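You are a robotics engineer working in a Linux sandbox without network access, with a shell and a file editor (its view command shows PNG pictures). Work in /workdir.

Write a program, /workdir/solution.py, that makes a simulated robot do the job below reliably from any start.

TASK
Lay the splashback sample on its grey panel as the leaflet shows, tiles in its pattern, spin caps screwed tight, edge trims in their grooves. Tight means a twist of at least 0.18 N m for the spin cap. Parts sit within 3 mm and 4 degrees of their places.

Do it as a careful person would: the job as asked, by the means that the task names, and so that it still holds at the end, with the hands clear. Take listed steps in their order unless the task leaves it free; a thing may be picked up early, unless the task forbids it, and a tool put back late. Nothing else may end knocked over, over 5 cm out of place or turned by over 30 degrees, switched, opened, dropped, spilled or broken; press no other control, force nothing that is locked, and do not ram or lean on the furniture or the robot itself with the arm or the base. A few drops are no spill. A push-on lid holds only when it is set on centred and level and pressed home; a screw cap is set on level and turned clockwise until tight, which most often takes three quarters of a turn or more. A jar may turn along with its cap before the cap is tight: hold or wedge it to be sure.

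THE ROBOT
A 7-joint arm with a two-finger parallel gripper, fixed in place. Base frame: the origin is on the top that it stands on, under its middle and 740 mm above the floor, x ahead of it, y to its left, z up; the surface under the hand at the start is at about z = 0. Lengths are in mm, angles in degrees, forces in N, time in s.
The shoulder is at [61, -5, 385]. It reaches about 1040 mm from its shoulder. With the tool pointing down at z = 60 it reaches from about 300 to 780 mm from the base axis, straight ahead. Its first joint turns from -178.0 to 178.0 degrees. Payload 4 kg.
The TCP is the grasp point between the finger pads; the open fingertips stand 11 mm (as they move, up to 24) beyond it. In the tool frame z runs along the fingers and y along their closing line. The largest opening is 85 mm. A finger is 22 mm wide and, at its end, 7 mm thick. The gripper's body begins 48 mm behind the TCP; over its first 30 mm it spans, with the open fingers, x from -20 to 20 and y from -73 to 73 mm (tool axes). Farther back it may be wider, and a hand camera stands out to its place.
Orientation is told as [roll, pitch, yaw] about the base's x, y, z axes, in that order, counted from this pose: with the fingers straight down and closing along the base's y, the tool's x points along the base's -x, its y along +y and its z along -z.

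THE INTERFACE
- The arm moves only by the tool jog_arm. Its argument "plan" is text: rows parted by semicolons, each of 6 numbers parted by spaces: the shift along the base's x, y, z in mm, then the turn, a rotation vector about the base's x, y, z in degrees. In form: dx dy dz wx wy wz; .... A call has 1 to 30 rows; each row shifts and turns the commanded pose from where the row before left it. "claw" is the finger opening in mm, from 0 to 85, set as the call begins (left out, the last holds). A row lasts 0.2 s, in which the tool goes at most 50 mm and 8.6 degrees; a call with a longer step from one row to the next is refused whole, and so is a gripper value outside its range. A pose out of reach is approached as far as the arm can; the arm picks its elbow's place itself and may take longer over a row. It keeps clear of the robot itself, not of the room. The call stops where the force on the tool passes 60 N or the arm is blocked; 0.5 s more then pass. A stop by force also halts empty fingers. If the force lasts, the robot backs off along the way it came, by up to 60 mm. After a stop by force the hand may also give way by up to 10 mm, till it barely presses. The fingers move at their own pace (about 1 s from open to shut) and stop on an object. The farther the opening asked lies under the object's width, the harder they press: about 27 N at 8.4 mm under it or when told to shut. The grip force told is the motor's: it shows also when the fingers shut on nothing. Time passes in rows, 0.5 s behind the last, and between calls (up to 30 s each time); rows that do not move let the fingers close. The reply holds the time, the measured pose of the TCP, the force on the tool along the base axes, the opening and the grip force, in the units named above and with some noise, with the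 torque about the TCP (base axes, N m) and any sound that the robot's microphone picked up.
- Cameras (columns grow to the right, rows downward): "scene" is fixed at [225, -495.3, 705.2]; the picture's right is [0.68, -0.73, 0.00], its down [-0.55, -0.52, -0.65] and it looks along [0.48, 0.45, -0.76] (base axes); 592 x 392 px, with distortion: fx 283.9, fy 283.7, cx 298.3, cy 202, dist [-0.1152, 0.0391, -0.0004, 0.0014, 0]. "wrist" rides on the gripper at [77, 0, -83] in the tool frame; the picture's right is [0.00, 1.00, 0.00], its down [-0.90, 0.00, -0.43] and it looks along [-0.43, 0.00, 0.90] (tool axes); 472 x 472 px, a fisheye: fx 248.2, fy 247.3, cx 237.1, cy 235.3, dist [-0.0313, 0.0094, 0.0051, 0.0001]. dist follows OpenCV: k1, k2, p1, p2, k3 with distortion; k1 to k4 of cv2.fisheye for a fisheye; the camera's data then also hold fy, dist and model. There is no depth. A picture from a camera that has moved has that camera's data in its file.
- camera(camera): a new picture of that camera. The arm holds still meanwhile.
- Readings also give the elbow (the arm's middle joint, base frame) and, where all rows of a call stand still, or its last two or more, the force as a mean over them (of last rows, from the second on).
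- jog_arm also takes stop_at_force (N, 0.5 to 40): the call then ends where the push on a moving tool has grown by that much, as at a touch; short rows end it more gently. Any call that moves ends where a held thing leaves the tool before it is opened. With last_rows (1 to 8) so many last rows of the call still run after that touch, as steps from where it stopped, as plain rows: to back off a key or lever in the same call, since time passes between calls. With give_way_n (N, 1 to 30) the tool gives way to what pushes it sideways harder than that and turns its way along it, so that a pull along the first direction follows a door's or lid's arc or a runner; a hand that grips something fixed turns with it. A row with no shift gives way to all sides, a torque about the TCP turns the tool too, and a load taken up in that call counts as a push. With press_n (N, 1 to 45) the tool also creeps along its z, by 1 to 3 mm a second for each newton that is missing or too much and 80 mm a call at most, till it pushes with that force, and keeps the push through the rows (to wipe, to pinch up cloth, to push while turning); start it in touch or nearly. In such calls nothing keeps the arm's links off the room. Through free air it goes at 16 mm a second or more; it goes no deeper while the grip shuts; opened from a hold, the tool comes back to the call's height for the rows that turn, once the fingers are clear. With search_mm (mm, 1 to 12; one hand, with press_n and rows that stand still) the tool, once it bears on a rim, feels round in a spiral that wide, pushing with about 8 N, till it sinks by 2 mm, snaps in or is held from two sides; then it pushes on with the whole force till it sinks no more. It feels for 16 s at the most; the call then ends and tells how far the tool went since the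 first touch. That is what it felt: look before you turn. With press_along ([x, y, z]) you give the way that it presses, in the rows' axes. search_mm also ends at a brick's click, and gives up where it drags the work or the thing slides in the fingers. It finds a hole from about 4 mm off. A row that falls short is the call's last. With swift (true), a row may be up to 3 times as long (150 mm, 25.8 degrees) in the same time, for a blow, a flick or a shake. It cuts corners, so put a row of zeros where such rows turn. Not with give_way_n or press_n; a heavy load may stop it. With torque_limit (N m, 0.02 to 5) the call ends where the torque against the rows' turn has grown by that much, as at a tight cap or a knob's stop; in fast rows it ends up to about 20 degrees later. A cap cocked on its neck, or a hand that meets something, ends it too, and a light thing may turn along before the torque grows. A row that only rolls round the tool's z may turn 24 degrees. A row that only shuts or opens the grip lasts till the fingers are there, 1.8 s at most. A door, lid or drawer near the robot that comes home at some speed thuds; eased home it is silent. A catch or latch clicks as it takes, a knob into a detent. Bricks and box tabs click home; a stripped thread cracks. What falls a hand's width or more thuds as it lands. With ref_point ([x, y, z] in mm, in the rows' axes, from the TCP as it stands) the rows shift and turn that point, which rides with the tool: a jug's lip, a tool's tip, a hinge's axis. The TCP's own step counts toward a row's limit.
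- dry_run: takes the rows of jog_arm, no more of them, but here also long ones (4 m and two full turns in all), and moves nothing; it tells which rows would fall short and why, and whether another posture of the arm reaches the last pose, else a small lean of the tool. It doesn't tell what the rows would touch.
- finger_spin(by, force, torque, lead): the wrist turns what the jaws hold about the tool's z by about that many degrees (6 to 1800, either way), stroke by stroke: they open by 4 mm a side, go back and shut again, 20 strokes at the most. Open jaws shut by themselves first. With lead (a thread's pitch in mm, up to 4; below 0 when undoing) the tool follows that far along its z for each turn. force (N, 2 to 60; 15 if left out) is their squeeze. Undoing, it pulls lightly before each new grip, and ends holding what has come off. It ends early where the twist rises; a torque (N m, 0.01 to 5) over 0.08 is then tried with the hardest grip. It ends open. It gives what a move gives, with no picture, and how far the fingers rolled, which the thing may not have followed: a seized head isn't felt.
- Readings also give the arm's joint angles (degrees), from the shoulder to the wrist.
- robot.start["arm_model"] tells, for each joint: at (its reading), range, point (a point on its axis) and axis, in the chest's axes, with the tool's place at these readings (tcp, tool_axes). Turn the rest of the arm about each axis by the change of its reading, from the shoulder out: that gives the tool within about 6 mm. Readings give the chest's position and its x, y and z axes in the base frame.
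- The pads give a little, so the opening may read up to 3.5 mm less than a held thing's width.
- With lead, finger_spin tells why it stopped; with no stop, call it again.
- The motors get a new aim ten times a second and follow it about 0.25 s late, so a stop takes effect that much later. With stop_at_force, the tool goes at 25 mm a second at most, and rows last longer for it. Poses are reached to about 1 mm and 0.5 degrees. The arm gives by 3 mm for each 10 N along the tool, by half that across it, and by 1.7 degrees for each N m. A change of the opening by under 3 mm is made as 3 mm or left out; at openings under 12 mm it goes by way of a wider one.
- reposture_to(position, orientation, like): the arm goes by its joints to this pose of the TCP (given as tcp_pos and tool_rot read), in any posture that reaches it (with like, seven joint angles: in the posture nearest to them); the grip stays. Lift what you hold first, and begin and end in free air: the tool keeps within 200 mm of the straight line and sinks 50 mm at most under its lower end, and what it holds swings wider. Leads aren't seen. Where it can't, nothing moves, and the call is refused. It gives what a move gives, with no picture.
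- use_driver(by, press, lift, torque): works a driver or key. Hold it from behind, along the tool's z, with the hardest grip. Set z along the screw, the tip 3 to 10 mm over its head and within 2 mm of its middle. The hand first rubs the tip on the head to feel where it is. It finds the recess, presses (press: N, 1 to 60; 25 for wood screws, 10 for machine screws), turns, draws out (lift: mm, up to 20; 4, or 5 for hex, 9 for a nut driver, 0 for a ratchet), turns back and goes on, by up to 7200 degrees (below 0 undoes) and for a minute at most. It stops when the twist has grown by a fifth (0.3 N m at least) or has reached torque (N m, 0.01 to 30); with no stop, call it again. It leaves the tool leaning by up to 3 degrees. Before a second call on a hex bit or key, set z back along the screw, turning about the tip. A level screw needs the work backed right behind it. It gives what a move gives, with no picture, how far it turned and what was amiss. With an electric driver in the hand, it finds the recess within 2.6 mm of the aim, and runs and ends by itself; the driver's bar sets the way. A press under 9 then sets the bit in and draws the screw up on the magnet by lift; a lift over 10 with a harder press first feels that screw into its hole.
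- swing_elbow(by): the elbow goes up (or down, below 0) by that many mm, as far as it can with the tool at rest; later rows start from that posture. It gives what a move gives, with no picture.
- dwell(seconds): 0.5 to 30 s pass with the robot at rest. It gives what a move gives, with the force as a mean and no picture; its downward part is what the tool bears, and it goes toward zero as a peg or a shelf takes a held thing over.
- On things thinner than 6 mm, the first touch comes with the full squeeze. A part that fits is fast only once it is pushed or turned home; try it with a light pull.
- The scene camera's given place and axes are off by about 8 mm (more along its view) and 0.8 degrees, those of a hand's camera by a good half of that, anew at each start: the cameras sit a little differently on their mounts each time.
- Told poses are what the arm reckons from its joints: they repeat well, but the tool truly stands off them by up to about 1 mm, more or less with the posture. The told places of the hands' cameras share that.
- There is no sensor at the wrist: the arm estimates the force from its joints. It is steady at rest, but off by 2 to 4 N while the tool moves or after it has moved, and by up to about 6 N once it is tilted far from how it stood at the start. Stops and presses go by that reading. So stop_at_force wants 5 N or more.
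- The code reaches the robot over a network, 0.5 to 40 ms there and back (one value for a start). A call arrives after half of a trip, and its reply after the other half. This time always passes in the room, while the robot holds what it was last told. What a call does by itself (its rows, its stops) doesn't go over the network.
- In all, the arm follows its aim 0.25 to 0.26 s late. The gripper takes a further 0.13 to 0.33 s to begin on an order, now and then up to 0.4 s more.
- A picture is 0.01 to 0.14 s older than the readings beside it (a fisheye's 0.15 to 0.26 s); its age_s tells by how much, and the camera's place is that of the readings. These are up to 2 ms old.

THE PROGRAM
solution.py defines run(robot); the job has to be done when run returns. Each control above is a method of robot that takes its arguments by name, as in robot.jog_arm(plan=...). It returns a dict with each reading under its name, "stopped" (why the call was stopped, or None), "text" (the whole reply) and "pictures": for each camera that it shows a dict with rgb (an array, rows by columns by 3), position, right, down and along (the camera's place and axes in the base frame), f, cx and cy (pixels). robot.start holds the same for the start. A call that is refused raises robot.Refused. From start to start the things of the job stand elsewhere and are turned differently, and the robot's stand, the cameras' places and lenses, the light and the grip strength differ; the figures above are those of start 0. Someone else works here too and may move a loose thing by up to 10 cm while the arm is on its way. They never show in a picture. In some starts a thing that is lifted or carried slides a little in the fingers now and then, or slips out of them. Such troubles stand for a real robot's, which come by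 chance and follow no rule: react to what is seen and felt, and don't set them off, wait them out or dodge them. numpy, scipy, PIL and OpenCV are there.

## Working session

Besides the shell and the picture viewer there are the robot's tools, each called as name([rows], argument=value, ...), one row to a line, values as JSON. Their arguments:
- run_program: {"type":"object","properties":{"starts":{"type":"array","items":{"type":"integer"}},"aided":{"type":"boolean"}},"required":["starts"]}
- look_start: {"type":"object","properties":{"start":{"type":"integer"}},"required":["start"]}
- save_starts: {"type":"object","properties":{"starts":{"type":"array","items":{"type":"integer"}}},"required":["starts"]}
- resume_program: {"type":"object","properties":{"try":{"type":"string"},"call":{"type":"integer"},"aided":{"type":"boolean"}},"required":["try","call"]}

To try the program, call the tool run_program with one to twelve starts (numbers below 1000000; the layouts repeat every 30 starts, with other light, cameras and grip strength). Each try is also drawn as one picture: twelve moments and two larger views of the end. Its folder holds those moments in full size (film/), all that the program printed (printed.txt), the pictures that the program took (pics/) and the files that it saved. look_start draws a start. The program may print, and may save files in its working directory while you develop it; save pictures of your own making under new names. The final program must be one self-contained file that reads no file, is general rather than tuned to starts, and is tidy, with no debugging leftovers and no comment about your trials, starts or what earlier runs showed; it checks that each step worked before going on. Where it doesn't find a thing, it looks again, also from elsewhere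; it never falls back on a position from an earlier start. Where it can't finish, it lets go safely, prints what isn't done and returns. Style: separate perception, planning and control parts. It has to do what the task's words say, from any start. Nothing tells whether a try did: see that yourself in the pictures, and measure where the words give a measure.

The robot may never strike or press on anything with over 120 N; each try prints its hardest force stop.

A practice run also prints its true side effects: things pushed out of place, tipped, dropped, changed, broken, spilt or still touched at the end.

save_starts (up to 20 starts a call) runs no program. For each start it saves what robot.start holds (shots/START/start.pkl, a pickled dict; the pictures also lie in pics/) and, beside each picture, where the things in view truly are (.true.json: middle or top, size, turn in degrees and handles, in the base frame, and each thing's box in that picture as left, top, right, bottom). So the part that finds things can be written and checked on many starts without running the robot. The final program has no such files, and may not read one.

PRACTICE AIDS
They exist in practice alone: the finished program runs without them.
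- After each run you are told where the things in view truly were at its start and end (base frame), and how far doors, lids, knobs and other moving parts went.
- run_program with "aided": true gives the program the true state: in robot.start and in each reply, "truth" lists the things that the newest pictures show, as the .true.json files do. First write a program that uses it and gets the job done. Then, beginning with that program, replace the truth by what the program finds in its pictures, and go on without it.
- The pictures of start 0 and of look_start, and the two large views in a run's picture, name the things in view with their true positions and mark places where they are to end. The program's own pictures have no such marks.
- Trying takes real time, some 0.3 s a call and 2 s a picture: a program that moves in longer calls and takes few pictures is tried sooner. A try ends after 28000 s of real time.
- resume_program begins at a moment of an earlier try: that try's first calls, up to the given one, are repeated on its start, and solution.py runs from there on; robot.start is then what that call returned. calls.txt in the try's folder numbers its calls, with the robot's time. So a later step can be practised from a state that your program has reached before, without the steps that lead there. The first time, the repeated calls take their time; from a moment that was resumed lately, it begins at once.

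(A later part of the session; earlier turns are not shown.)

```bash
cd /workdir && cat src/r_job.py
```

```text
# ========================================================================= the job

SURVEY = ((-300, -290), (-430, -130), (-290, -60), (0, -290), (260, -330), (410, -280), (300, -140), (440, -50), (300, 10))
FARTHER = ((-430, -300), (-330, 60), (-120, -150), (120, -150), (130, -320), (540, -170), (300, -440), (-330, -440), (420, 100), (-480, 30))
THREAD, CAP_WIDTH, TWIST = 3.0, 27.3, 0.35      # the cap's pitch and width, and the torque in N m at which its last strokes end
PATIENCE = 20                                   # steps for one place


class Job:
    def __init__(self, robot):
        self.room = Room()
        router = Router(Kinematics(robot.start), self.room)
        self.planner, self.arm = Planner(router), Arm(robot, router)
        self.slots, self.taken_from = [], None

    # ---- getting to know the bench

    def find_work(self):
        """Find the panel and the leaflet, and read the pattern."""
        arm, room = self.arm, self.room
        arm.follow([shifted(arm.aim, Z * max(0, 340 - arm.aim[2, 3]))], claw=85.0)
        for bearing in (0, 40, -40, 80, -80):
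            panel, score = find_panel([arm.look_at(turn(Z, bearing) @ X * 370, 430)])
            if score < SURE:
                continue
            views = []
            for x, y in ((-70, 70), (90, 70), (100, 140), (-20, 0)):
                views.append(arm.look_at(apply(panel, (x, y, -PANEL_TOP)), 400))
                panel, score = calibrate(views, panel)
                if score < SURE:
                    break
                leaflet, score = find_leaflet(views, panel)
                pattern = read_pattern(views, leaflet)
                if len(views) > 1 and score > SURE and pattern:
                    room.panel, room.leaflet, room.unexplored, self.slots = panel, leaflet, 64.0, slots_for(pattern)
                    return
        raise Trouble("the panel and the leaflet were not found")

    def calibrate(self):
        arm, room = self.arm, self.room
        stations = ((60, 0, 0), (40, -20, -45), (0, 20, -90), (-40, -20, -135), (-60, 0, 180))
        views = [arm.look_at(apply(room.panel, (x, y, 0)), 165, [yaw_of(room.panel) + yaw]) for x, y, yaw in stations]
        room.panel, score = calibrate(views, room.panel)
        arm.optics.grey = chroma(shade(views, apply(room.panel, lattice(range(-140, 141, 10), range(-70, 71, 10), [0]))))
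        trace("calibrate", score, difference(np.eye(4), arm.optics.mount), room.panel[:3, 3], yaw_of(room.panel))

    def survey(self):
        arm, room = self.arm, self.room
        heading = yaw_of(room.leaflet)
        views = [arm.look_at(apply(room.leaflet, (x, y, 0)), 270, [heading, heading + 180]) for x, y in SURVEY]
        room.trays = [(shape, find_tray(shape, views, room.leaflet, side)[0]) for shape, side in ((TILE_TRAY, -1), (PARTS_TRAY, 1))]
        review(views, room)
        room.unexplored = 0.0
        trace("survey", {k: room.missing(k) for k in KIT if room.missing(k)})

    def look_around(self, point, height=210.0):
        """Two pictures of the point, from different sides."""
        first = self.arm.look_at(point + Z * 10, height)
        side = unit(np.cross(Z, point)) * 45
        return [first, self.arm.look_at(point + side * np.sign(side @ (point - first.pose[:3, 3]) + 1e-6), height - 30, [yaw_of(first.tool) + d for d in (90, 270)])]

    def examine(self, part):
        """Look closely at a part, a trim from its sides and ends; returns whether it is there. If not, it is forgotten."""
        part.studied = True
        if part.shape.ends:
            end, point = part.shape.points[:, 0].max() + 40, part.middle + Z * 5
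            stations = [(yaw_of(part.T) + turned, distance) for turned, distance in ((0, end), (90, 55), (180, end), (270, 55))]
            there = study(part, [self.arm.look_at(point - turn(Z, yaw) @ X * distance, 155, [yaw]) for yaw, distance in stations], self.room)
        else:
            there = track(part, self.look_around(part.middle, 170), self.room)
        trace("examined", part.kind, there, part.score, part.middle, tilt_of(part.T), true_near(part.middle, part.kind.split()[-1]))
        if not there:
            self.room.forget(part)
        return there

    def inspect(self):
        """Look at the sample: find the panel if it has been moved, and take note of the parts that are no longer in their places."""
        room = self.room
        views = [self.arm.look_at(apply(room.panel, (x, 0, 0)), 215) for x in (-70, 70, 0)]
        panel, score = track_panel(views, room)
        if score < SURE:
            raise Trouble("the panel is not in sight")
        room.move_panel(panel)
        review(views, room)
        for part in [part for part in room.parts if part.slot and part.kind != "cap"]:
            if not (track(part, views, room) and part.slot.holds(part.T, room.panel)):
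                trace("DOUBT", part.slot.name, part.slot.offset(part.T, room.panel))
                part.T = room.panel @ part.slot.local
                if self.examine(part) and not part.slot.holds(part.T, room.panel, 1.15):
                    trace("OUT", part.slot.name, part.slot.offset(part.T, room.panel))
                    part.slot = None
            if part.slot:
                part.T = room.panel @ part.slot.local

    def find(self, kind):
        """Make sure that a loose part of the kind is known, looking farther and farther from where the hand is."""
        room, here = self.room, self.arm.tool[:3, 3] * (1, 1, 0)
        stations = sorted(apply(room.leaflet, [(x, y, 0) for x, y in SURVEY + FARTHER]), key=lambda point: np.linalg.norm(point - here))
        for point in stations:
            if room.missing(kind) <= 0 or room.loose(kind):
                return
            review(self.look_around(point, 250), room)
        room.phantoms.clear()

    # ---- taking and putting down

    def pick(self, plan):
        """Take the part, after a close look at it; returns the plan as it stands after that look."""
        arm, room, planner, part = self.arm, self.room, self.planner, plan.part
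        arm.grip(85)
        views = [] if part.shape.ends else [arm.look_at(part.middle, 180, [yaw_of(plan.pick.tool) + 180 + d for d in (45, -45)])]
        for _ in range(3):
            arm.travel([plan.pick.posture])
            views.append(arm.look())
            before = part.T
            if not (track(part, views[-1:], room) and track(part, views, room)):
                room.forget(part)
                raise Trouble(f"the {part.shape.name} is no longer where it was")
            trace("pick", part.kind, part.middle, tilt_of(part.T), part.score, difference(before, part.T), true_near(part.middle, part.kind.split()[-1]))
            same = planner.transfers(part, planner.picks(part, part.T, arm.joints, [plan.grasp]), plan.goal)
            plan = next(iter(same or planner.transfers(part, planner.picks(part, part.T, arm.joints), plan.goal)), None)
            if not plan:
                raise Trouble(f"the {part.shape.name} cannot be taken as planned")
            if np.abs(plan.pick.posture - arm.joints).max() < 12:
                break
        part.tried, part.studied = part.tried + [plan.grasp], False
        arm.grip(plan.pick.opening)
        arm.move(shifted(plan.pick.tool, plan.pick.way))
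        arm.feel(-plan.pick.way, 9.0, 5.0)
        if apart(arm.tool, plan.pick.tool)[0] > 3.5:
            raise Trouble(f"the fingers met something on their way to the {part.shape.name}")
        arm.grip(0)
        if arm.gap < 2 or arm.gap > plan.grasp.width + 2.5:
            if arm.gap < 2 and part.paint == "grey" and room.on_panel(part):
                room.phantoms.append(part)
            if part in room.phantoms or part.shape.stands_tall(part.T):
                room.forget(part)
            raise Trouble(f"the fingers did not shut on the {part.shape.name}")
        if arm.gap < plan.grasp.width - 2.5:        # held by some edge: that will do to bring it into the open
            plan = plan._replace(grasp=plan.grasp._replace(width=arm.gap, exact=False), goal=planner.parking(part, [part.shape.resting_turn(part.T)]))
            if arm.feel(Z * 6, 6.0, 2.0):
                raise Trouble(f"the fingers hold something other than the {part.shape.name}")
        room.parts.remove(part)
        arm.part, arm.grasp, self.taken_from, part.tried = part, plan.grasp, part.T, []
        arm.move(shifted(arm.aim, Z * 12), shifted(arm.aim, plan.pick.way + Z * 5), step=8.0)
        return plan

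    def sight(self):
        """Look at the held part; returns the picture and whether the part has moved in the fingers."""
        arm, view = self.arm, self.arm.look()
        H, score = in_hand(arm.part, arm.grasp.H, view)
        distance, angle = apart(inverse(H), inverse(arm.grasp.H))
        trace("sight", score, difference(inverse(arm.grasp.H), inverse(H)))
        if score > 0.7 * SURE:
            arm.grasp = arm.grasp._replace(H=H)
        arm.part.T = view.tool @ inverse(arm.grasp.H)
        return view, score > 0.7 * SURE and (distance > 5 or angle > 4)

    def carry(self, goal):
        """Bring the held part to the start of its way down to the goal; returns that transfer and a picture from there."""
        arm = self.arm
        self.sight()
        for _ in range(3):
            here = Stop(arm.tool, None, arm.joints, arm.gap)
            plans = self.planner.transfers(arm.part, [(0, arm.grasp, here)], goal, 3)
            if not plans:
                break
            arm.travel(plan.place.posture for plan in plans)
            view, moved = self.sight()
            if not moved:
                return min(plans, key=lambda plan: np.abs(plan.place.posture - arm.joints).max()), view
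        raise Trouble(f"the {arm.part.shape.name} cannot be put down as it is held")

    def release(self, stop):
        """Let go of the held part where it is and draw back; returns the part."""
        arm, part = self.arm, self.arm.part
        part.T = arm.tool @ inverse(arm.grasp.H)
        self.room.parts.append(part)
        arm.let_go(stop.opening)
        arm.move(shifted(arm.aim, stop.way), step=8.0)
        arm.grip(85)
        return part

    def put_down(self, goal):
        """Set the held part on a free place. If it cannot rest as it is held, see where it falls."""
        arm = self.arm
        plan, _ = self.carry(goal)
        arm.move(shifted(plan.target @ arm.grasp.H, Z * 28))
        self.sight()
        arm.move(shifted(plan.target @ arm.grasp.H, Z * 22), step=6.0)
        arm.feel(-Z * 32, 6.0, 2.0)
        part = self.release(plan.place)
        if part.shape.slope(plan.target) > 2 or abs(part.T[2, 3] - plan.target[2, 3]) > 6:
            self.room.forget(part)
            review(self.look_around(part.middle * (1, 1, 0)), self.room)
        else:
            part.T = shifted(plan.target, (part.T - plan.target)[:3, 3] * (1, 1, 0))
        trace("put down", part.kind, part.middle, true_near(part.middle))

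    def poke(self, stop, way, force):
        """From the stop, push along the way with the shut fingertips, and draw back."""
        arm = self.arm
        arm.grip(0)
        arm.travel([stop.posture])
        arm.move(shifted(stop.tool, Z * 20))
        arm.home_in(stop.tool)
        arm.feel(way, force, 1.5)
        arm.move(stop.tool, shifted(stop.tool, stop.way), step=8.0)
        arm.grip(85)

    def shove(self, plan):
        """Push a part to where it can be taken."""
        part, before = plan.part, plan.part.T
        if not self.examine(part) or np.linalg.norm(part.middle - apply(before, part.shape.middle)) > 2.5:
            return
        self.poke(plan.stop, plan.way, 10.0)
        self.room.forget(part)
        review(self.look_around(part.middle + plan.way), self.room)
        trace("shoved", part.kind, plan.way, [(p.middle.round(1), true_near(p.middle)) for p in self.room.loose(part.kind)])

    # ---- fitting parts into the sample

    def aim_at(self, view):
        """The panel's pose as the picture shows it. Part and panel are measured in one picture, so that the camera's errors cancel."""
        panel, score = track_panel([view], self.room, [box.grown(1.5) for box in self.arm.part.boxes()])
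        trace("panel", score, difference(self.room.panel, panel))
        if score < 0.7 * SURE:
            raise Trouble("the panel is no longer where it was")
        self.room.move_panel(panel)
        return panel

    def hover(self, slot):
        """Bring the held part over its place, following the panel if it has been moved; returns the transfer, and its target on the panel."""
        for _ in range(3):
            before = self.room.panel
            plan, view = self.carry(slot.goal(before))
            self.aim_at(view)
            if apart(before @ slot.local, self.room.panel @ slot.local)[0] < 8:
                return plan, inverse(before) @ plan.target
        raise Trouble("the panel does not keep its place")

    def take_aim(self, slot, local):
        """Measure the held part against the panel from close by.

        A trim hides its groove, so it is set down beside it. That also levels it and tells how deep it sits in the fingers.
        """
        arm = self.arm
        arm.move(shifted(self.room.panel @ slot.aside @ local @ arm.grasp.H, Z * (slot.entry + 9)))
        if not slot.shape.ends:
            self.aim_at(self.sight()[0])
            return
        if not arm.feel(-Z * (slot.entry + 20), 9.0, 2.0):
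            raise Trouble("the trim does not meet the panel")
        view, before = arm.look(), arm.grasp.H
        arm.part.T = view.tool @ inverse(before)
        arm.grasp = arm.grasp._replace(H=on_tongue(arm.part, before, view, self.aim_at(view)))
        trace("touch", difference(inverse(before), inverse(arm.grasp.H)), (view.tool @ inverse(arm.grasp.H))[:3, 3], true_near(arm.part.middle, "trim"))
        arm.move(shifted(arm.aim, Z * 6), step=4.0)

    def lower(self, slot, seat):
        """Lower the held part till the tool is at the seat or is stopped; returns how high it stays, and whether feeling round made it sink."""
        arm = self.arm
        arm.feel(Z * (seat[2, 3] - arm.tool[2, 3] - (0 if slot.cell[1] else 2.5)))
        first = arm.tool[2, 3] - seat[2, 3]
        if slot.shape is POST and first > 1.2:
            arm.wiggle_in()
        height = arm.tool[2, 3] - seat[2, 3]
        trace("lowered", first, height, difference(arm.tool, seat))
        return height, first - height > 3.5

    def insert(self, slot):
        """Fit the held part into its place, and let go of it."""
        arm, room = self.arm, self.room
        plan, local = self.hover(slot)
        for count, (x, y, yaw) in enumerate(slot.tries):
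            self.take_aim(slot, local)
            target = room.panel @ local
            off = np.r_[(room.panel @ slot.local)[:2, :2] @ (x, y), slot.entry + 3, 0, 0, yaw]
            arm.home_in(nudged(target, off) @ arm.grasp.H)
            height, sank = self.lower(slot, plan.goal.tools(target, arm.grasp))
            self.sight()
            trace("inserted", slot.offset(arm.part.T, room.panel), true_near(arm.part.middle, slot.name.split()[-1]))
            if slot.shape is CAP and height < 6:
                arm.move(shifted(arm.aim, Z * (slot.entry + 15)), step=6.0)
                arm.grasp = arm.grasp._replace(H=pose(Z * CAP_HEIGHT, turn(Y, 180)) @ arm.grasp.H)
                raise Trouble("the cap does not catch on the thread: it is upside down")
            nearly = height < 11 and slot.within_reach(arm.part.T, room.panel) if slot.shape is TILE else slot.shape is POST and count > 1 and height < 8
            if -5 < height < slot.slack or sank or nearly:
                self.check(self.release(plan.place), slot)
                return
            arm.move(shifted(arm.aim, Z * max(5, slot.entry + 9 - height)), step=6.0)
        raise Trouble(f"the {slot.name} does not go in")

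    def check(self, part, slot):
        """Look at a part that has just been let go of in the sample."""
        arm, room = self.arm, self.room
        if slot.shape is CAP:
            self.cap_height(part, slot)
            return
        before = part.T
        part.T = min(lookalikes(part.shape, room.panel @ slot.local), key=lambda T: apart(T, before)[1])
        views = [arm.look(), arm.look_at(part.middle + unit(np.cross(Z, arm.tool[:3, 0])) * 40, 150, [yaw_of(arm.tool) + d for d in (90, 270)])]
        panel, score = track_panel(views, room)
        if score > SURE:
            room.move_panel(panel)
        if not (self.examine(part) if part.shape.ends else track(part, views, room, [before])):
            room.forget(part)
            raise Trouble(f"the {slot.name} is not in its place")
        trace("RESULT", slot.name, part.score, slot.offset(part.T, room.panel), part.middle, true_near(part.middle, slot.name.split()[-1]))

    def align(self, part, slot):
        """Push a tile that lies nearly in its place till it sits well."""
        for _ in range(5):
            push = slot.within_reach(part.T, self.room.panel) and slot.correction(part.T, self.room.panel)
            stop = push and self.planner.push(part, *push, self.arm.joints)
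            trace("nudge", push, stop and lean_of(stop.tool))
            if not stop:
                return
            _, direction, run_up = push
            self.poke(stop, direction * run_up, 16.0 if direction[2] else 8.0)
            self.check(part, slot)

    def cap_height(self, part, slot):
        """How high the cap stands above the tiles, by a picture; its pose is brought up to date."""
        view, seat = self.arm.look(), self.room.panel @ slot.local
        guesses = search(CAP, [seat], lattice((-1.5, 0, 1.5), (-1.5, 0, 1.5), np.arange(-2, slot.entry + 3)), [view], 1, "red")
        T, score = best_fit(CAP, guesses, [view], free=np.eye(6)[:3], stiffness=np.array([1, 1, 0.02]))
        trace("cap", score, T[:3, 3] - seat[:3, 3])
        if score < 0.7 * SURE:
            raise Trouble("the cap is not on its post")
        part.T = T
        return T[2, 3] - seat[2, 3]

    def stroke(self, start, centre, sweep, opening, **limit):
        """Turn the cap by one stroke and go back with open fingers; returns how far it was turned."""
        def along(angle):
            return flat_pose(*(centre - Z * THREAD * angle / 360), -angle) @ inverse(pose(centre)) @ start

        arm = self.arm
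        arm.grip(0)
        if abs(arm.gap - CAP_WIDTH) > 2.5:
            raise Trouble("the fingers did not shut on the cap")
        stopped = arm.follow([along(a) for a in np.linspace(0, sweep, sweep // 6 + 1)[1:]], turn_step=8.0, **limit)
        turned = float(np.clip(-difference(start, arm.aim)[5], 0, sweep - 1)) if stopped else sweep
        trace("stroke", turned, arm.state["torque"])
        arm.grip(opening)
        arm.follow([along(a) for a in np.linspace(turned, 0, int(turned / 7.5) + 2)[1:]], turn_step=8.0)
        return turned

    def tighten(self, part, slot):
        """Turn the cap clockwise till it is down on the tiles, and either resists twice in a row or has been turned well past that."""
        arm, seat = self.arm, self.room.panel @ slot.local
        stop, sweep = self.planner.strokes(seat, arm.joints)
        if not stop:
            raise Trouble("the cap is out of reach for turning")
        arm.grip(stop.opening + 8)
        arm.travel([stop.posture])
        arm.move(shifted(stop.tool, Z * 12))
        arm.home_in(stop.tool)
        start, centre = arm.aim, seat[:3, 3] + (arm.aim - stop.tool)[:3, 3]
        height = self.cap_height(part, slot)
        for _ in range(6):
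            last = height < 6
            left, resisted = 360 * (height + 2.5 if last else min(height - 4, 2 * THREAD)) / THREAD, 0
            while left > 0 and resisted < 2:
                turned = self.stroke(start, centre, sweep, stop.opening, **{"torque_limit": TWIST} if last else {})
                left, resisted = left - turned, resisted + 1 if turned < sweep else 0
            height = self.cap_height(part, slot)
            if last and height < 3:
                arm.grip(stop.opening + 8)
                arm.move(shifted(arm.aim, stop.way))
                part.T = seat
                return
        raise Trouble("the cap does not go down")

    # ---- the job, step by step

    def advance(self, slot):
        """Take one step toward filling the slot."""
        room = self.room
        for part in room.loose(slot.kind):
            if slot.within_reach(part.T, room.panel):
                if slot.shape is CAP:
                    self.tighten(part, slot)
                if slot.shape is TILE:
                    self.align(part, slot)
                if slot.holds(part.T, room.panel):
                    part.T, part.slot = room.panel @ slot.local, slot
                    return
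        self.find(slot.kind)
        for part in room.loose():
            if part.shape.ends and not part.studied and not part.shape.stands_tall(part.T) and (part.kind == slot.kind or room.on_panel(part)):
                return self.examine(part)
        plan = self.planner.next_step(slot, self.arm.joints)
        if not plan:
            raise Trouble(f"no {slot.shape.name} was found that can be taken")
        if isinstance(plan, Shove):
            return self.shove(plan)
        trace("plan", plan.cost, "slot" if plan.goal.slot else "park", lean_of(plan.pick.tool), lean_of(plan.place.tool), plan.grasp.width)
        plan = self.pick(plan)
        return self.insert(slot) if plan.goal.slot else self.put_down(plan.goal)

    def free_hand(self):
        """Put down what is held, or else open the fingers, and draw the hand up."""
        arm = self.arm
        if arm.part:
            arm.follow([shifted(arm.aim, Z * max(0, 85 - apply(arm.tool, arm.body)[:, 2].min()))], 10.0)
            self.sight()
            goal = self.planner.unloading(arm.part, arm.grasp, Stop(arm.tool, None, arm.joints, arm.gap))
            self.put_down(goal or Goal([(self.taken_from, 0)], PICK_RISE))
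        arm.grip(min(85, arm.gap + 10))
        arm.follow([shifted(arm.aim, Z * max(0, 110 - arm.tool[2, 3]))], 10.0)
        arm.grip(85)

    def recover(self):
        """After some trouble: free the hand, and see how things lie around it and, while a part is lost, back along its last way."""
        room, here, back = self.room, self.arm.tool[:3, 3], self.arm.came_from
        points = np.linspace(here, back, int(np.linalg.norm(here - back) / 130 + 1.5)) * (1, 1, 0)
        self.free_hand()
        for point in points:
            views = self.look_around(point)
            track_trays(views, room, point)
            review(views, room)
            if not room.dropped:
                break
        if PANEL.boxes[0].moved(room.panel).distance(points).min() < 80:
            self.inspect()

    def open_slots(self):
        return [slot for slot in self.slots if not any(part.slot is slot for part in self.room.parts)]

    def work(self):
        self.find_work()
        self.calibrate()
        self.survey()
        self.assemble()

    def assemble(self):
        steps, troubled, inspected = collections.Counter(), False, False
        while self.open_slots() or not inspected:
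            slot = next(iter(self.open_slots()), None)
            steps[slot] += 1
            if steps[slot] > PATIENCE:
                raise Trouble("too many tries")
            mark(self, slot)
            try:
                if troubled:
                    troubled = False
                    self.recover()
                elif not slot or (slot.kind == "cap" and slot.name.startswith("far left") and steps[slot] == 1):
                    self.inspect()
                    inspected = not slot
                else:
                    self.advance(slot)
            except (Trouble, self.arm.robot.Refused) as trouble:
                print(f"{slot.name if slot else 'last look'}: {trouble}")
                trace("TROUBLE", trouble)
                troubled = True

    def finish(self):
        """Leave the hand empty and clear of the work, and tell what is not done."""
        for _ in range(3):
            try:
                self.free_hand()
                break
            except Trouble as trouble:
                print(f"letting go: {trouble}")
        undone = [slot.name for slot in self.open_slots()] if self.slots else ["the whole sample"]
        print("Not done: " + ", ".join(undone) + "." if undone else "The sample is laid.")
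```

```bash
cd /workdir && cat src/k_kin.py src/l_route.py src/m_grasp.py
```

```text
class Kinematics:
    """Joint angles for tool poses, one answer for each place of the elbow and flip of the wrist."""
    SWIVELS = np.array([0, 15, -15, 30, -30, 45, -45, 60, -60, 75, -75], float)
    MAST = np.array([-55.0, 172.0])        # the upright pole on the robot's own foot plate

    def __init__(self, start):
        model, chest = start["arm_model"], np.array(start["chest position"])
        self.axes, self.points = unit(model["axis"]), np.array(model["point"]) + chest
        self.at, self.limits = np.array(model["at"]), np.array(model["range"])
        self.tool = pose(np.array(model["tcp"]) + chest, np.array(model["tool_axes"]).T)
        tool, joints = self.forward(np.zeros((1, 7)))
        self.shoulder = np.r_[joints[0, 0, :2], joints[0, 1, 2]]
        self.upper, self.fore, self.hand = np.diff(np.r_[joints[0, [1, 3, 5], 2], tool[0, 2, 3]])

    def forward(self, q):
        """Tool poses and a point on each joint for the rows of joint angles q."""
        R, p, joints = np.tile(np.eye(3), (len(q), 1, 1)), np.zeros((len(q), 3)), []
        for axis, point, change in zip(self.axes, self.points, (q - self.at).T):
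            joints.append(R @ point + p)
            R = R @ Rotation.from_rotvec(np.outer(change, axis), degrees=True).as_matrix()
            p = joints[-1] - R @ point
        T = np.tile(np.eye(4), (len(q), 1, 1))
        T[:, :3, :3], T[:, :3, 3] = R @ self.tool[:3, :3], R @ self.tool[:3, 3] + p
        return T, np.stack(joints, 1)

    def links(self, q):
        """Points along the middle of the arm, from above the shoulder to the flange."""
        joints = self.forward(q)[1][:, [1, 3, 5, 6]]
        share = np.array([0.25, 0.5, 0.75, 1])[:, None]
        return (joints[:, :-1, None] * (1 - share) + joints[:, 1:, None] * share).reshape(len(q), -1, 3)[:, 1:]

    def _solve(self, wrist, R, swivel, flip):
        reach = np.linalg.norm(wrist - self.shoulder, axis=1)
        line = unit(wrist - self.shoulder)
        side = unit(np.cross(Z, line))
        rise = np.arccos(np.clip((self.upper ** 2 + reach ** 2 - self.fore ** 2) / (2 * self.upper * reach), -1, 1))
        out = np.cos(swivel)[:, None] * np.cross(line, side) + np.sin(swivel)[:, None] * side
        upper = np.cos(rise)[:, None] * line + np.sin(rise)[:, None] * out
        fore = unit(line * reach[:, None] - upper * self.upper)
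        ahead = np.where(np.sum(upper[:, :2] * line[:, :2], 1) < 0, -1, 1)
        q1, q2 = np.arctan2(ahead * upper[:, 1], ahead * upper[:, 0]), ahead * np.arccos(upper[:, 2])
        arm = Rotation.from_euler("ZY", np.c_[q1, q2])
        local = arm.inv().apply(fore)
        q3, q4 = np.arctan2(local[:, 1], local[:, 0]), np.arccos(np.clip(local[:, 2], -1, 1))
        W = (arm * Rotation.from_euler("ZY", np.c_[q3, q4])).inv().as_matrix() @ R @ turn(Z, 180)
        q5, q6 = np.arctan2(flip * W[:, 1, 2], flip * W[:, 0, 2]), flip * np.arccos(np.clip(W[:, 2, 2], -1, 1))
        q7 = np.arctan2(flip * W[:, 2, 1], -flip * W[:, 2, 0])
        return np.degrees(np.c_[q1, q2, -q3, q4, -q5, q6, -q7])

    def postures(self, tools):
        """Joint angles (poses, choices, 7) and the strain of each, which is infinite where out of reach."""
        tools, choices = np.reshape(tools, (-1, 4, 4)), 2 * len(self.SWIVELS)
        T = np.repeat(tools, choices, 0)
        swivel = np.tile(np.radians(self.SWIVELS), 2 * len(tools))
        flip = np.tile(np.repeat([1, -1], len(self.SWIVELS)), len(tools))
        wrist = T[:, :3, 3] - self.hand * T[:, :3, 2]
        q = self._solve(wrist, T[:, :3, :3], swivel, flip)
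        q = self._solve(2 * wrist - self.forward(q)[1][:, 5], T[:, :3, :3], swivel, flip)
        room = np.minimum(q - self.limits[:, 0], self.limits[:, 1] - q)
        strain = np.sum(np.clip(1 - room / [30, 20, 30, 6, 35, 20, 35], 0, None) ** 2, 1) * 4
        wrist_freedom = np.hypot(np.sin(np.radians(q[:, 5])), 0.4 * np.cos(np.radians(q[:, 4])))
        strain += 8 * np.clip(1 - wrist_freedom / 0.45, 0, None) ** 2 + 2 * np.clip(1 - np.abs(q[:, 1]) / 15, 0, None)
        strain += 1.3 * np.abs(swivel) + 0.5 * (flip < 0) + np.clip(1 - q[:, 3] / 25, 0, None) * 3
        strain[np.any(room < [5, 5, 5, 1, 8, 4, 8], 1) | (q[:, 3] < 10)] = np.inf
        mast = np.linalg.norm(self.links(q)[..., :2] - self.MAST, axis=2).min(1)
        strain += np.where(mast < 110, np.inf, 2 * np.clip((170 - mast) / 60, 0, None) ** 2)
        return q.reshape(-1, choices, 7), strain.reshape(-1, choices)



@functools.lru_cache(None)
def hand_points(gap, step):
    boxes = hand_boxes(gap)
    return np.concatenate([box.surface(step if box.high[2] > -15 else 2.5 * step) for box in boxes])


ARM_RADIUS = 65.0
JOINT_COST = np.array([1, 1, 1.5, 1, 1.5, 1.5, 0.7]) / 200


class Router:
    """Finds postures for tool poses, and ways between them that keep clear of the room."""

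    def __init__(self, kinematics, room):
        self.kinematics, self.room = kinematics, room

    def options(self, tools, near):
        """For each tool pose its cheapest posture, coming from the joint angles `near`, and the cost."""
        q, strain = self.kinematics.postures(tools)
        cost = strain + np.abs(q - near) @ JOINT_COST
        pick = np.arange(len(q)), cost.argmin(1)
        return q[pick], cost[pick]

    def clearances(self, q, body):
        """For each row of joint angles, the clearance of the arm and of the points `body` on its tool."""
        obstacles, tall = self.room.obstacles(), self.room.tall_things()
        for tool, link in zip(self.kinematics.forward(q)[0], self.kinematics.links(q)):
            yield min(clearance(apply(tool, body), obstacles), clearance(link, tall, 100) - ARM_RADIUS)

    def _clear(self, way, body):
        """Whether the way keeps its distance from all things; near its ends it may be as close as the ends are."""
        q = np.concatenate([np.linspace(a, b, int(np.abs(b - a).max() / 3) + 2) for a, b in zip(way, way[1:])])
        first, last = self.clearances(q[[0, -1]], body)
        steps = np.arange(len(q))
        gain = 2 * np.maximum(steps - 1.5, 0)
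        needed = np.minimum(18, np.minimum(first - 2 + gain, last - 2 + gain[::-1]))
        order = np.argsort(steps % 4, kind="stable")
        return all(gap >= least for gap, least in zip(self.clearances(q[order], body), needed[order]))

    def _via(self, q, body, level, radius=None):
        """A posture near q with the body above the level, and the tool upright at that distance from the base if one is given; as a list."""
        T = self.kinematics.forward(q[None])[0][0]
        if radius:
            T = pointing_down(unit(T[:3, 3] * (1, 1, 0)) * radius + Z * T[2, 3], np.degrees(np.arctan2(-T[0, 1], T[1, 1])))
        rise = max(0, level - apply(T, body)[:, 2].min())
        if not radius and rise < 3:
            return [q]
        found, cost = self.options(shifted(T, Z * rise), q)
        return [found[0]] if np.isfinite(cost[0]) else []

    def _exit(self, q, body):
        """The postures that lead from q to where the hand is free to rise: out from under the robot's foot plate, if need be."""
        T = self.kinematics.forward(q[None])[0][0]
        steps = [turn(Z, a) @ unit(T[:3, 3] * (1, 1, 0)) * d for d in (35, 70, 110) for a in (0, 40, -40, 80, -80)]
        found, cost = self.options(np.array([shifted(T, step + Z * 4) for step in steps]), q)
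        ways = [[q]] + [[q, out] for out in found[np.isfinite(cost)]]
        return next((way for way in ways if self._clear(way + (self._via(way[-1], body, 180) or way[-1:]), body)), [q])

    def _ways(self, a, b, body):
        """Ways from a to b, the low ones first: what slips from the fingers there does not fall far."""
        yield [a, b]
        leave, arrive = self._exit(a, body), self._exit(b, body)[::-1]
        a, b = leave[-1], arrive[0]
        for level in (55, 84, 105, 135, 200, 290, 370):
            up, down = self._via(a, body, level), self._via(b, body, level)
            for shares, radii in (((), [None]), ((0.33, 0.67), [None]), ((0.5,), (480, 400, 340)), ((0.25,), (480, 400)),
                                  ((0.2, 0.7), (400, 340)), ((0, 1), [400]), ((0, 0.5, 1), (400, 340, 480))):
                for radius in radii:
                    yield leave + up + [q for share in shares for q in self._via(a + (b - a) * share, body, level, radius)] + down + arrive

    def route(self, a, b, body):
        """Postures that lead from a to b in short legs, or None."""
        for way in self._ways(a, b, body):
            if self._clear(way, body):
                legs = [(p, q) for p, q in zip(way, way[1:]) if np.abs(q - p).max() > 0.01]
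                return [stop for p, q in legs for stop in np.linspace(p, q, int(np.abs(q - p)[:6].max() / 70) + 2)[1:]]
        return None

    def viewpoints(self, point, height, near, body, yaws=None):
        """Postures that put the camera about `height` over the point, with the tool near one of the yaws; the best first."""
        outward = unit((point - self.kinematics.shoulder) * (1, 1, 0))
        tools, penalty = [], []
        for turned, rise, out, lean in itertools.product(range(-150, 181, 30), (0, 50, 110), (0, 70, -70, 150), (0, 20)):
            yaw = turned + (yaws[0] if yaws else 0)
            R = turn(np.cross(Z, outward), lean) @ turn(Z, yaw) @ TOOL_DOWN
            tools.append(pose(point + Z * (height + rise) + outward * out - R @ CAMERA, R))
            off = min(abs((yaw - wanted + 180) % 360 - 180) for wanted in yaws or [yaw])
            penalty.append(rise / 35 + abs(out) / 50 + lean / 12 + off / 25)
        q, cost = self.options(np.array(tools), near)
        cost += penalty
        return (q[k] for k in np.argsort(cost) if np.isfinite(cost[k]) and next(self.clearances(q[k, None], body)) >= 22)


Grasp = collections.namedtuple("Grasp", "H width cost exact")       # H is the tool's pose in the part's frame
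Stop = collections.namedtuple("Stop", "tool way posture opening")   # `way` leads from the tool's pose to that of the posture
Transfer = collections.namedtuple("Transfer", "part grasp pick place goal target cost")
Shove = collections.namedtuple("Shove", "part stop way")
SLIGHT, STEEP = (0, -10, 10, -20, 20, -32, 32), (-44, 44, -52, 52, -60, 60)


def grasp_family(frames, width, spots, leans, exact=False):
    """Grasps that close along y of a frame and come from its z side, leaning about the closing line.

    A spot is (shift along x, depth of the pads' lowest corner under the frame, cost). Only the
    exact grasps serve to fit a part into the sample; the others serve to turn it over.
    """
    for F, flip, lean, (shift, depth, cost) in itertools.product(frames, (0, 180), leans, spots):
        R = turn(Z, flip) @ turn(Y, lean) @ TOOL_DOWN
        reach = (depth - 11 * abs(R[2, 0])) / -R[2, 2]
        yield Grasp(F @ pose(X * shift + R[:, 2] * (reach - fingertip(width)), R), width, cost + abs(shift) / 20, exact)


def blindness(shape, H):
    """A cost for holding a part so that the camera sees it at a grazing angle, or sees neither of its ends."""
    eye, axis = apply(H, CAMERA), H[:3, :3] @ CAMERA_AXIS
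    elevation = np.degrees(np.arcsin(unit(eye - shape.middle)[2]))
    end = np.array([np.sign(H[0, 0]) * shape.points[:, 0].max(), 0, shape.points[:, 2].max()])
    return max(0, 45 - elevation) / 8 + 2.0 * (unit(end - eye) @ axis < np.cos(np.radians(49)))


@functools.lru_cache(None)
def grasps_of(shape):
    on_side, over = pose(R=turn(Y, 90)), pose(R=turn(X, 180))
    if shape is POST:
        straight, diagonal = ([flat_pose(0, 0, 31, yaw + a) for a in (0, 90)] for yaw in (0, 45))
        lying, rolled, base = ([flat_pose(0, 0, z, yaw + roll) @ on_side for yaw in range(0, 360, 90) for roll in rolls]
                               for z, rolls in ((27, [0]), (27, (-22, 22)), (2, [0])))
        families = [grasp_family(diagonal, 12.5, [(0, 12, 0)], SLIGHT + (-45, 45), True),
                    grasp_family(straight, 14, [(0, 12, 0.8)], SLIGHT + (-45, 45), True),
                    grasp_family(lying, 14, [(0, 6, 0), (-4, 5, 1), (4, 6, 1), (-9, 3.5, 2)], SLIGHT + STEEP),
                    grasp_family(rolled, 14, [(0, 2.5, 2), (-6, 1.5, 2.5)], SLIGHT + STEEP[:2]),
                    grasp_family(base, 26, [(0, 3, 2), (6, 3, 2.5), (-6, 3, 2.5)], SLIGHT + STEEP[:2])]
    elif shape is CAP:
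        standing = [flat_pose(0, 0, 15, yaw) for yaw in range(0, 180, 15)]
        around = [pose(shape.middle, turn(Z, yaw) @ turn(Y, a)) for yaw in range(0, 180, 30) for a in range(0, 360, 15) if yaw == 0 or a % 90 == 45]
        families = [grasp_family(standing, 27.3, [(0, 8, 0), (0, 4, 0.5)], SLIGHT, True),
                    grasp_family(around, 27.3, [(0, 4, 0), (0, 1, 1)], [0])]
    elif shape is TILE:
        spots = [(shift, depth, cost) for shift in (0, -14, 14, -28, 28) for depth, cost in ((7.5, 0), (5.5, 0.3))]
        askew = [pose(shape.middle, turn(X, roll)) for roll in (-26, 26, 154, 206)]
        rims = [flat_pose(0, 0, TILE_HEIGHT / 2, yaw) @ pose(Y * reach, turn(X, -90)) for yaw, reach in ((0, 25), (90, 50), (180, 25), (270, 50))]
        families = [grasp_family([pose(Z * TILE_HEIGHT)], 50, spots, SLIGHT, True),
                    grasp_family([pose(Z * TILE_HEIGHT)], 50, [(shift, 8, 0.5) for shift in (0, -20, 20, -36, 36)], STEEP + (-32, 32)),
                    grasp_family([over], 50, [(shift, 8, 0.5) for shift in (0, -20, 20, -36, 36)], STEEP + (-32, 32, -16, 16, 0)),
                    grasp_family(askew, 49.3, [(shift, 10, 2.5) for shift in (0, -28, 28)], (0, -20, 20, -40, 40)),
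                    grasp_family(rims, TILE_HEIGHT, [(shift, 16, 2) for shift in (0, -18, 18)], (0, -20, 20, -40, 40))]
    else:
        shifts = (0, -15, 15, -30, 30, -45, 45)
        sides = [pose((0, 0, TRIM_HEIGHT / 2), turn(X, a)) for a in (90, -90)]
        families = [grasp_family([pose(Z * TRIM_HEIGHT)], 12, [(shift, 7, 0) for shift in shifts], SLIGHT, True),
                    grasp_family([pose(Z * TRIM_HEIGHT), pose(Z * TONGUE) @ over], 12, [(shift, 13, 0.5) for shift in shifts], (-20, 20, -32, 32, -44, 44)),
                    grasp_family(sides, TRIM_HEIGHT, [(shift, 4.5, 0) for shift in shifts], (0, -20, 20, -32, 32, -44, 44))]
    grasps = []
    for grasp in itertools.chain(*families):
        points = apply(inverse(grasp.H), shape.points)
        gaps = [box.distance(points).min() for box in hand_boxes(grasp.width)]
        if min(gaps) > -0.8 and min(gaps[-5:]) > 5:
            grasps.append(grasp._replace(cost=grasp.cost + grasp.exact * blindness(shape, grasp.H)))
    return grasps


def lookalikes(shape, T):
    """The poses in which a part looks just as it does at T."""
    step = 90 if shape is POST else 15 if shape is CAP else 180
    return [T @ flat_pose(0, 0, 0, yaw) for yaw in range(0, 360, step)]


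def lean_of(tools):
    return np.degrees(np.arccos(np.clip(-tools[..., 2, 2], -1, 1)))


class Goal:
    """Where a part may be set down: poses with their costs, and the height from which it comes down.

    The fingertips stay above `floor`, so the part may have to be let go a little above its target.
    A goal with no slot is just a place to put the part down, to be taken again with another grasp.
    """

    def __init__(self, targets, rise, floor=0.0, slot=None):
        self.targets, self.costs = np.reshape([T for T, _ in targets], (-1, 4, 4)), np.array([cost for _, cost in targets])
        self.rise, self.floor, self.slot = rise, floor, slot

    def tools(self, targets, grasp):
        tools = targets @ grasp.H
        tips = Box.CORNERS * (11, grasp.width / 2 + 7.3, 0) + Z * fingertip(grasp.width)
        tools[..., 2, 3] = np.maximum(tools[..., 2, 3], self.floor - np.min(tools[..., 2, :3] @ tips.T, -1))
        return tools


class Slot:
    """A place in the sample, for a part of some kind; `local` is its pose on the panel.

    `entry` is the height above it at which the part first meets the sample. `cell` is a tile's column and row.
    """

    def __init__(self, name, kind, local, entry, cell=(0, 0)):
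        self.name, self.kind, self.local, self.entry, self.cell = name, kind, local, entry, cell
        self.shape = KIT[kind][0]
        # A trim is sighted from beside its groove. A cap is in when it rests on its thread.
        self.aside = pose(unit(local[:3, 3] * (1, 1, 0)).round() * 9 * ("trim" in kind))
        self.slack = 22.0 if kind == "cap" else 1.2 if "trim" in kind else 2.7
        along = [(0, 0, 0), (0, 0.7, 0), (0, -0.7, 0), (0.9, 0, 0), (-0.9, 0, 0), (0, 0, 0.3), (0, 0, -0.3)]
        around = [(0.3 * cell[0], 0.3 * cell[1], 0), (0, 0, 0), (0.8, 0, 0), (-0.8, 0, 0), (0, 0.8, 0), (0, -0.8, 0)]
        self.tries = along if "trim" in kind else around         # offsets x, y, yaw in the place's axes

    def goal(self, panel):
        """Where the arm cannot stand upright, a near tile is let go with its outer edge raised."""
        hinge, row = pose(Y * 25), self.cell[1]
        targets = [(T, tip / 3) for tip in ((0, 4, 8, 12, 16) if row < 0 else (0,))
                   for T in lookalikes(self.shape, panel @ self.local @ hinge @ pose(R=turn(X, -tip)) @ inverse(hinge))]
        return Goal(targets, self.entry + 25, panel[2, 3] + 0.5 + TILE_HEIGHT * (row != 0 or "trim" in self.kind), self)

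    def offset(self, T, panel):
        """How far a part at the pose T is off this place: shift and rotation vector in the place's axes."""
        local = inverse(panel @ self.local) @ T
        return min((difference(np.eye(4), like) for like in lookalikes(self.shape, local)), key=lambda d: np.linalg.norm(d[3:]))

    def holds(self, T, panel, lenience=1.0):
        """Whether a part at the pose T sits well in this place."""
        d = self.offset(T, panel)
        return np.linalg.norm(d[:3]) < 2.6 * lenience and np.linalg.norm(d[3:5 if self.shape is CAP else 6]) < 3.5 * lenience

    def within_reach(self, T, panel):
        """Whether a part at the pose T gets into this place without being lifted: a cap by turning, a tile by pushing."""
        d = self.offset(T, panel)
        aside, tilt = np.hypot(*apply(inverse(panel @ self.local) @ T, self.shape.middle)[:2]), np.hypot(*d[3:5])
        if self.shape is CAP:
            return aside < 7 and d[2] < self.slack + 3 and tilt < 25
        if self.shape is TILE:
            return (aside < 14 and abs(d[2]) < 1.5 and tilt < 2 and abs(d[5]) < 12) or (aside < 4 and d[2] < 15 and tilt < 18 and abs(d[5]) < 4)
        return self.holds(T, panel)

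    def correction(self, T, panel):
        """The push that a tile at the pose T still needs, as (point, direction, run-up); None if it sits well.

        One that is stuck between its posts is pressed down, and one that stands out on an open side is pushed toward them.
        """
        place, half = panel @ self.local, TILE.boxes[0].half
        local = nudged(np.eye(4), self.offset(T, panel))
        spots = lattice((-30, 0, 30), (-8, 0, 8), [TILE_HEIGHT])
        rise = apply(local, spots)[:, 2] - TILE_HEIGHT
        if rise.max() > 1.5:
            return apply(place, spots[np.argmax(rise - np.abs(spots[:, :2]).sum(1) / 60)] - Z * 2), -Z, rise.max() + 9
        for axis in np.flatnonzero(self.cell):
            out, side = np.eye(3)[axis] * self.cell[axis], np.eye(3)[1 - axis]
            corners = apply(local, [out * half + s * side * half for s in (-1, 1)]) @ out - half[axis]
            if corners.max() > (1.8 if axis == 1 and self.cell[1] < 0 else 0.9):
                along = np.clip(corners[1] - corners[0], -1, 1) * 0.45 * half[1 - axis]
                return apply(place, out * (half[axis] - 0.3) + side * along + Z * 2.5), -place[:3, :3] @ out, corners.max() + 5
        return None


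def slots_for(pattern):
    """All places, in the leaflet's order."""
    columns, rows = {0: "centre", -1: "left", 1: "right"}, {0: "middle", 1: "far", -1: "near"}
    corners = {f"{rows[np.sign(y)]} {columns[np.sign(x)]}": (x, y) for x, y in POCKETS}
    standing = POST_HEIGHT - POCKET_DEPTH
    return [Slot(f"{name} post", "post", pose((*at, -POCKET_DEPTH)), POCKET_DEPTH) for name, at in corners.items()] \
        + [Slot(f"{rows[j]} {columns[i]} tile", pattern[i, j], pose((*PITCH * (i, j), 0)), standing, (i, j)) for j in rows for i in columns] \
        + [Slot(f"{name} cap", "cap", pose((*at, TILE_HEIGHT)), standing - TILE_HEIGHT) for name, at in corners.items()] \
        + [Slot("long trim", "long trim", pose((*LONG_GROOVE, -TONGUE)), TILE_HEIGHT)] \
        + [Slot(f"{columns[np.sign(x)]} trim", "short trim", flat_pose(x, y, -TONGUE, 90), TILE_HEIGHT) for x, y in SHORT_GROOVES]
```

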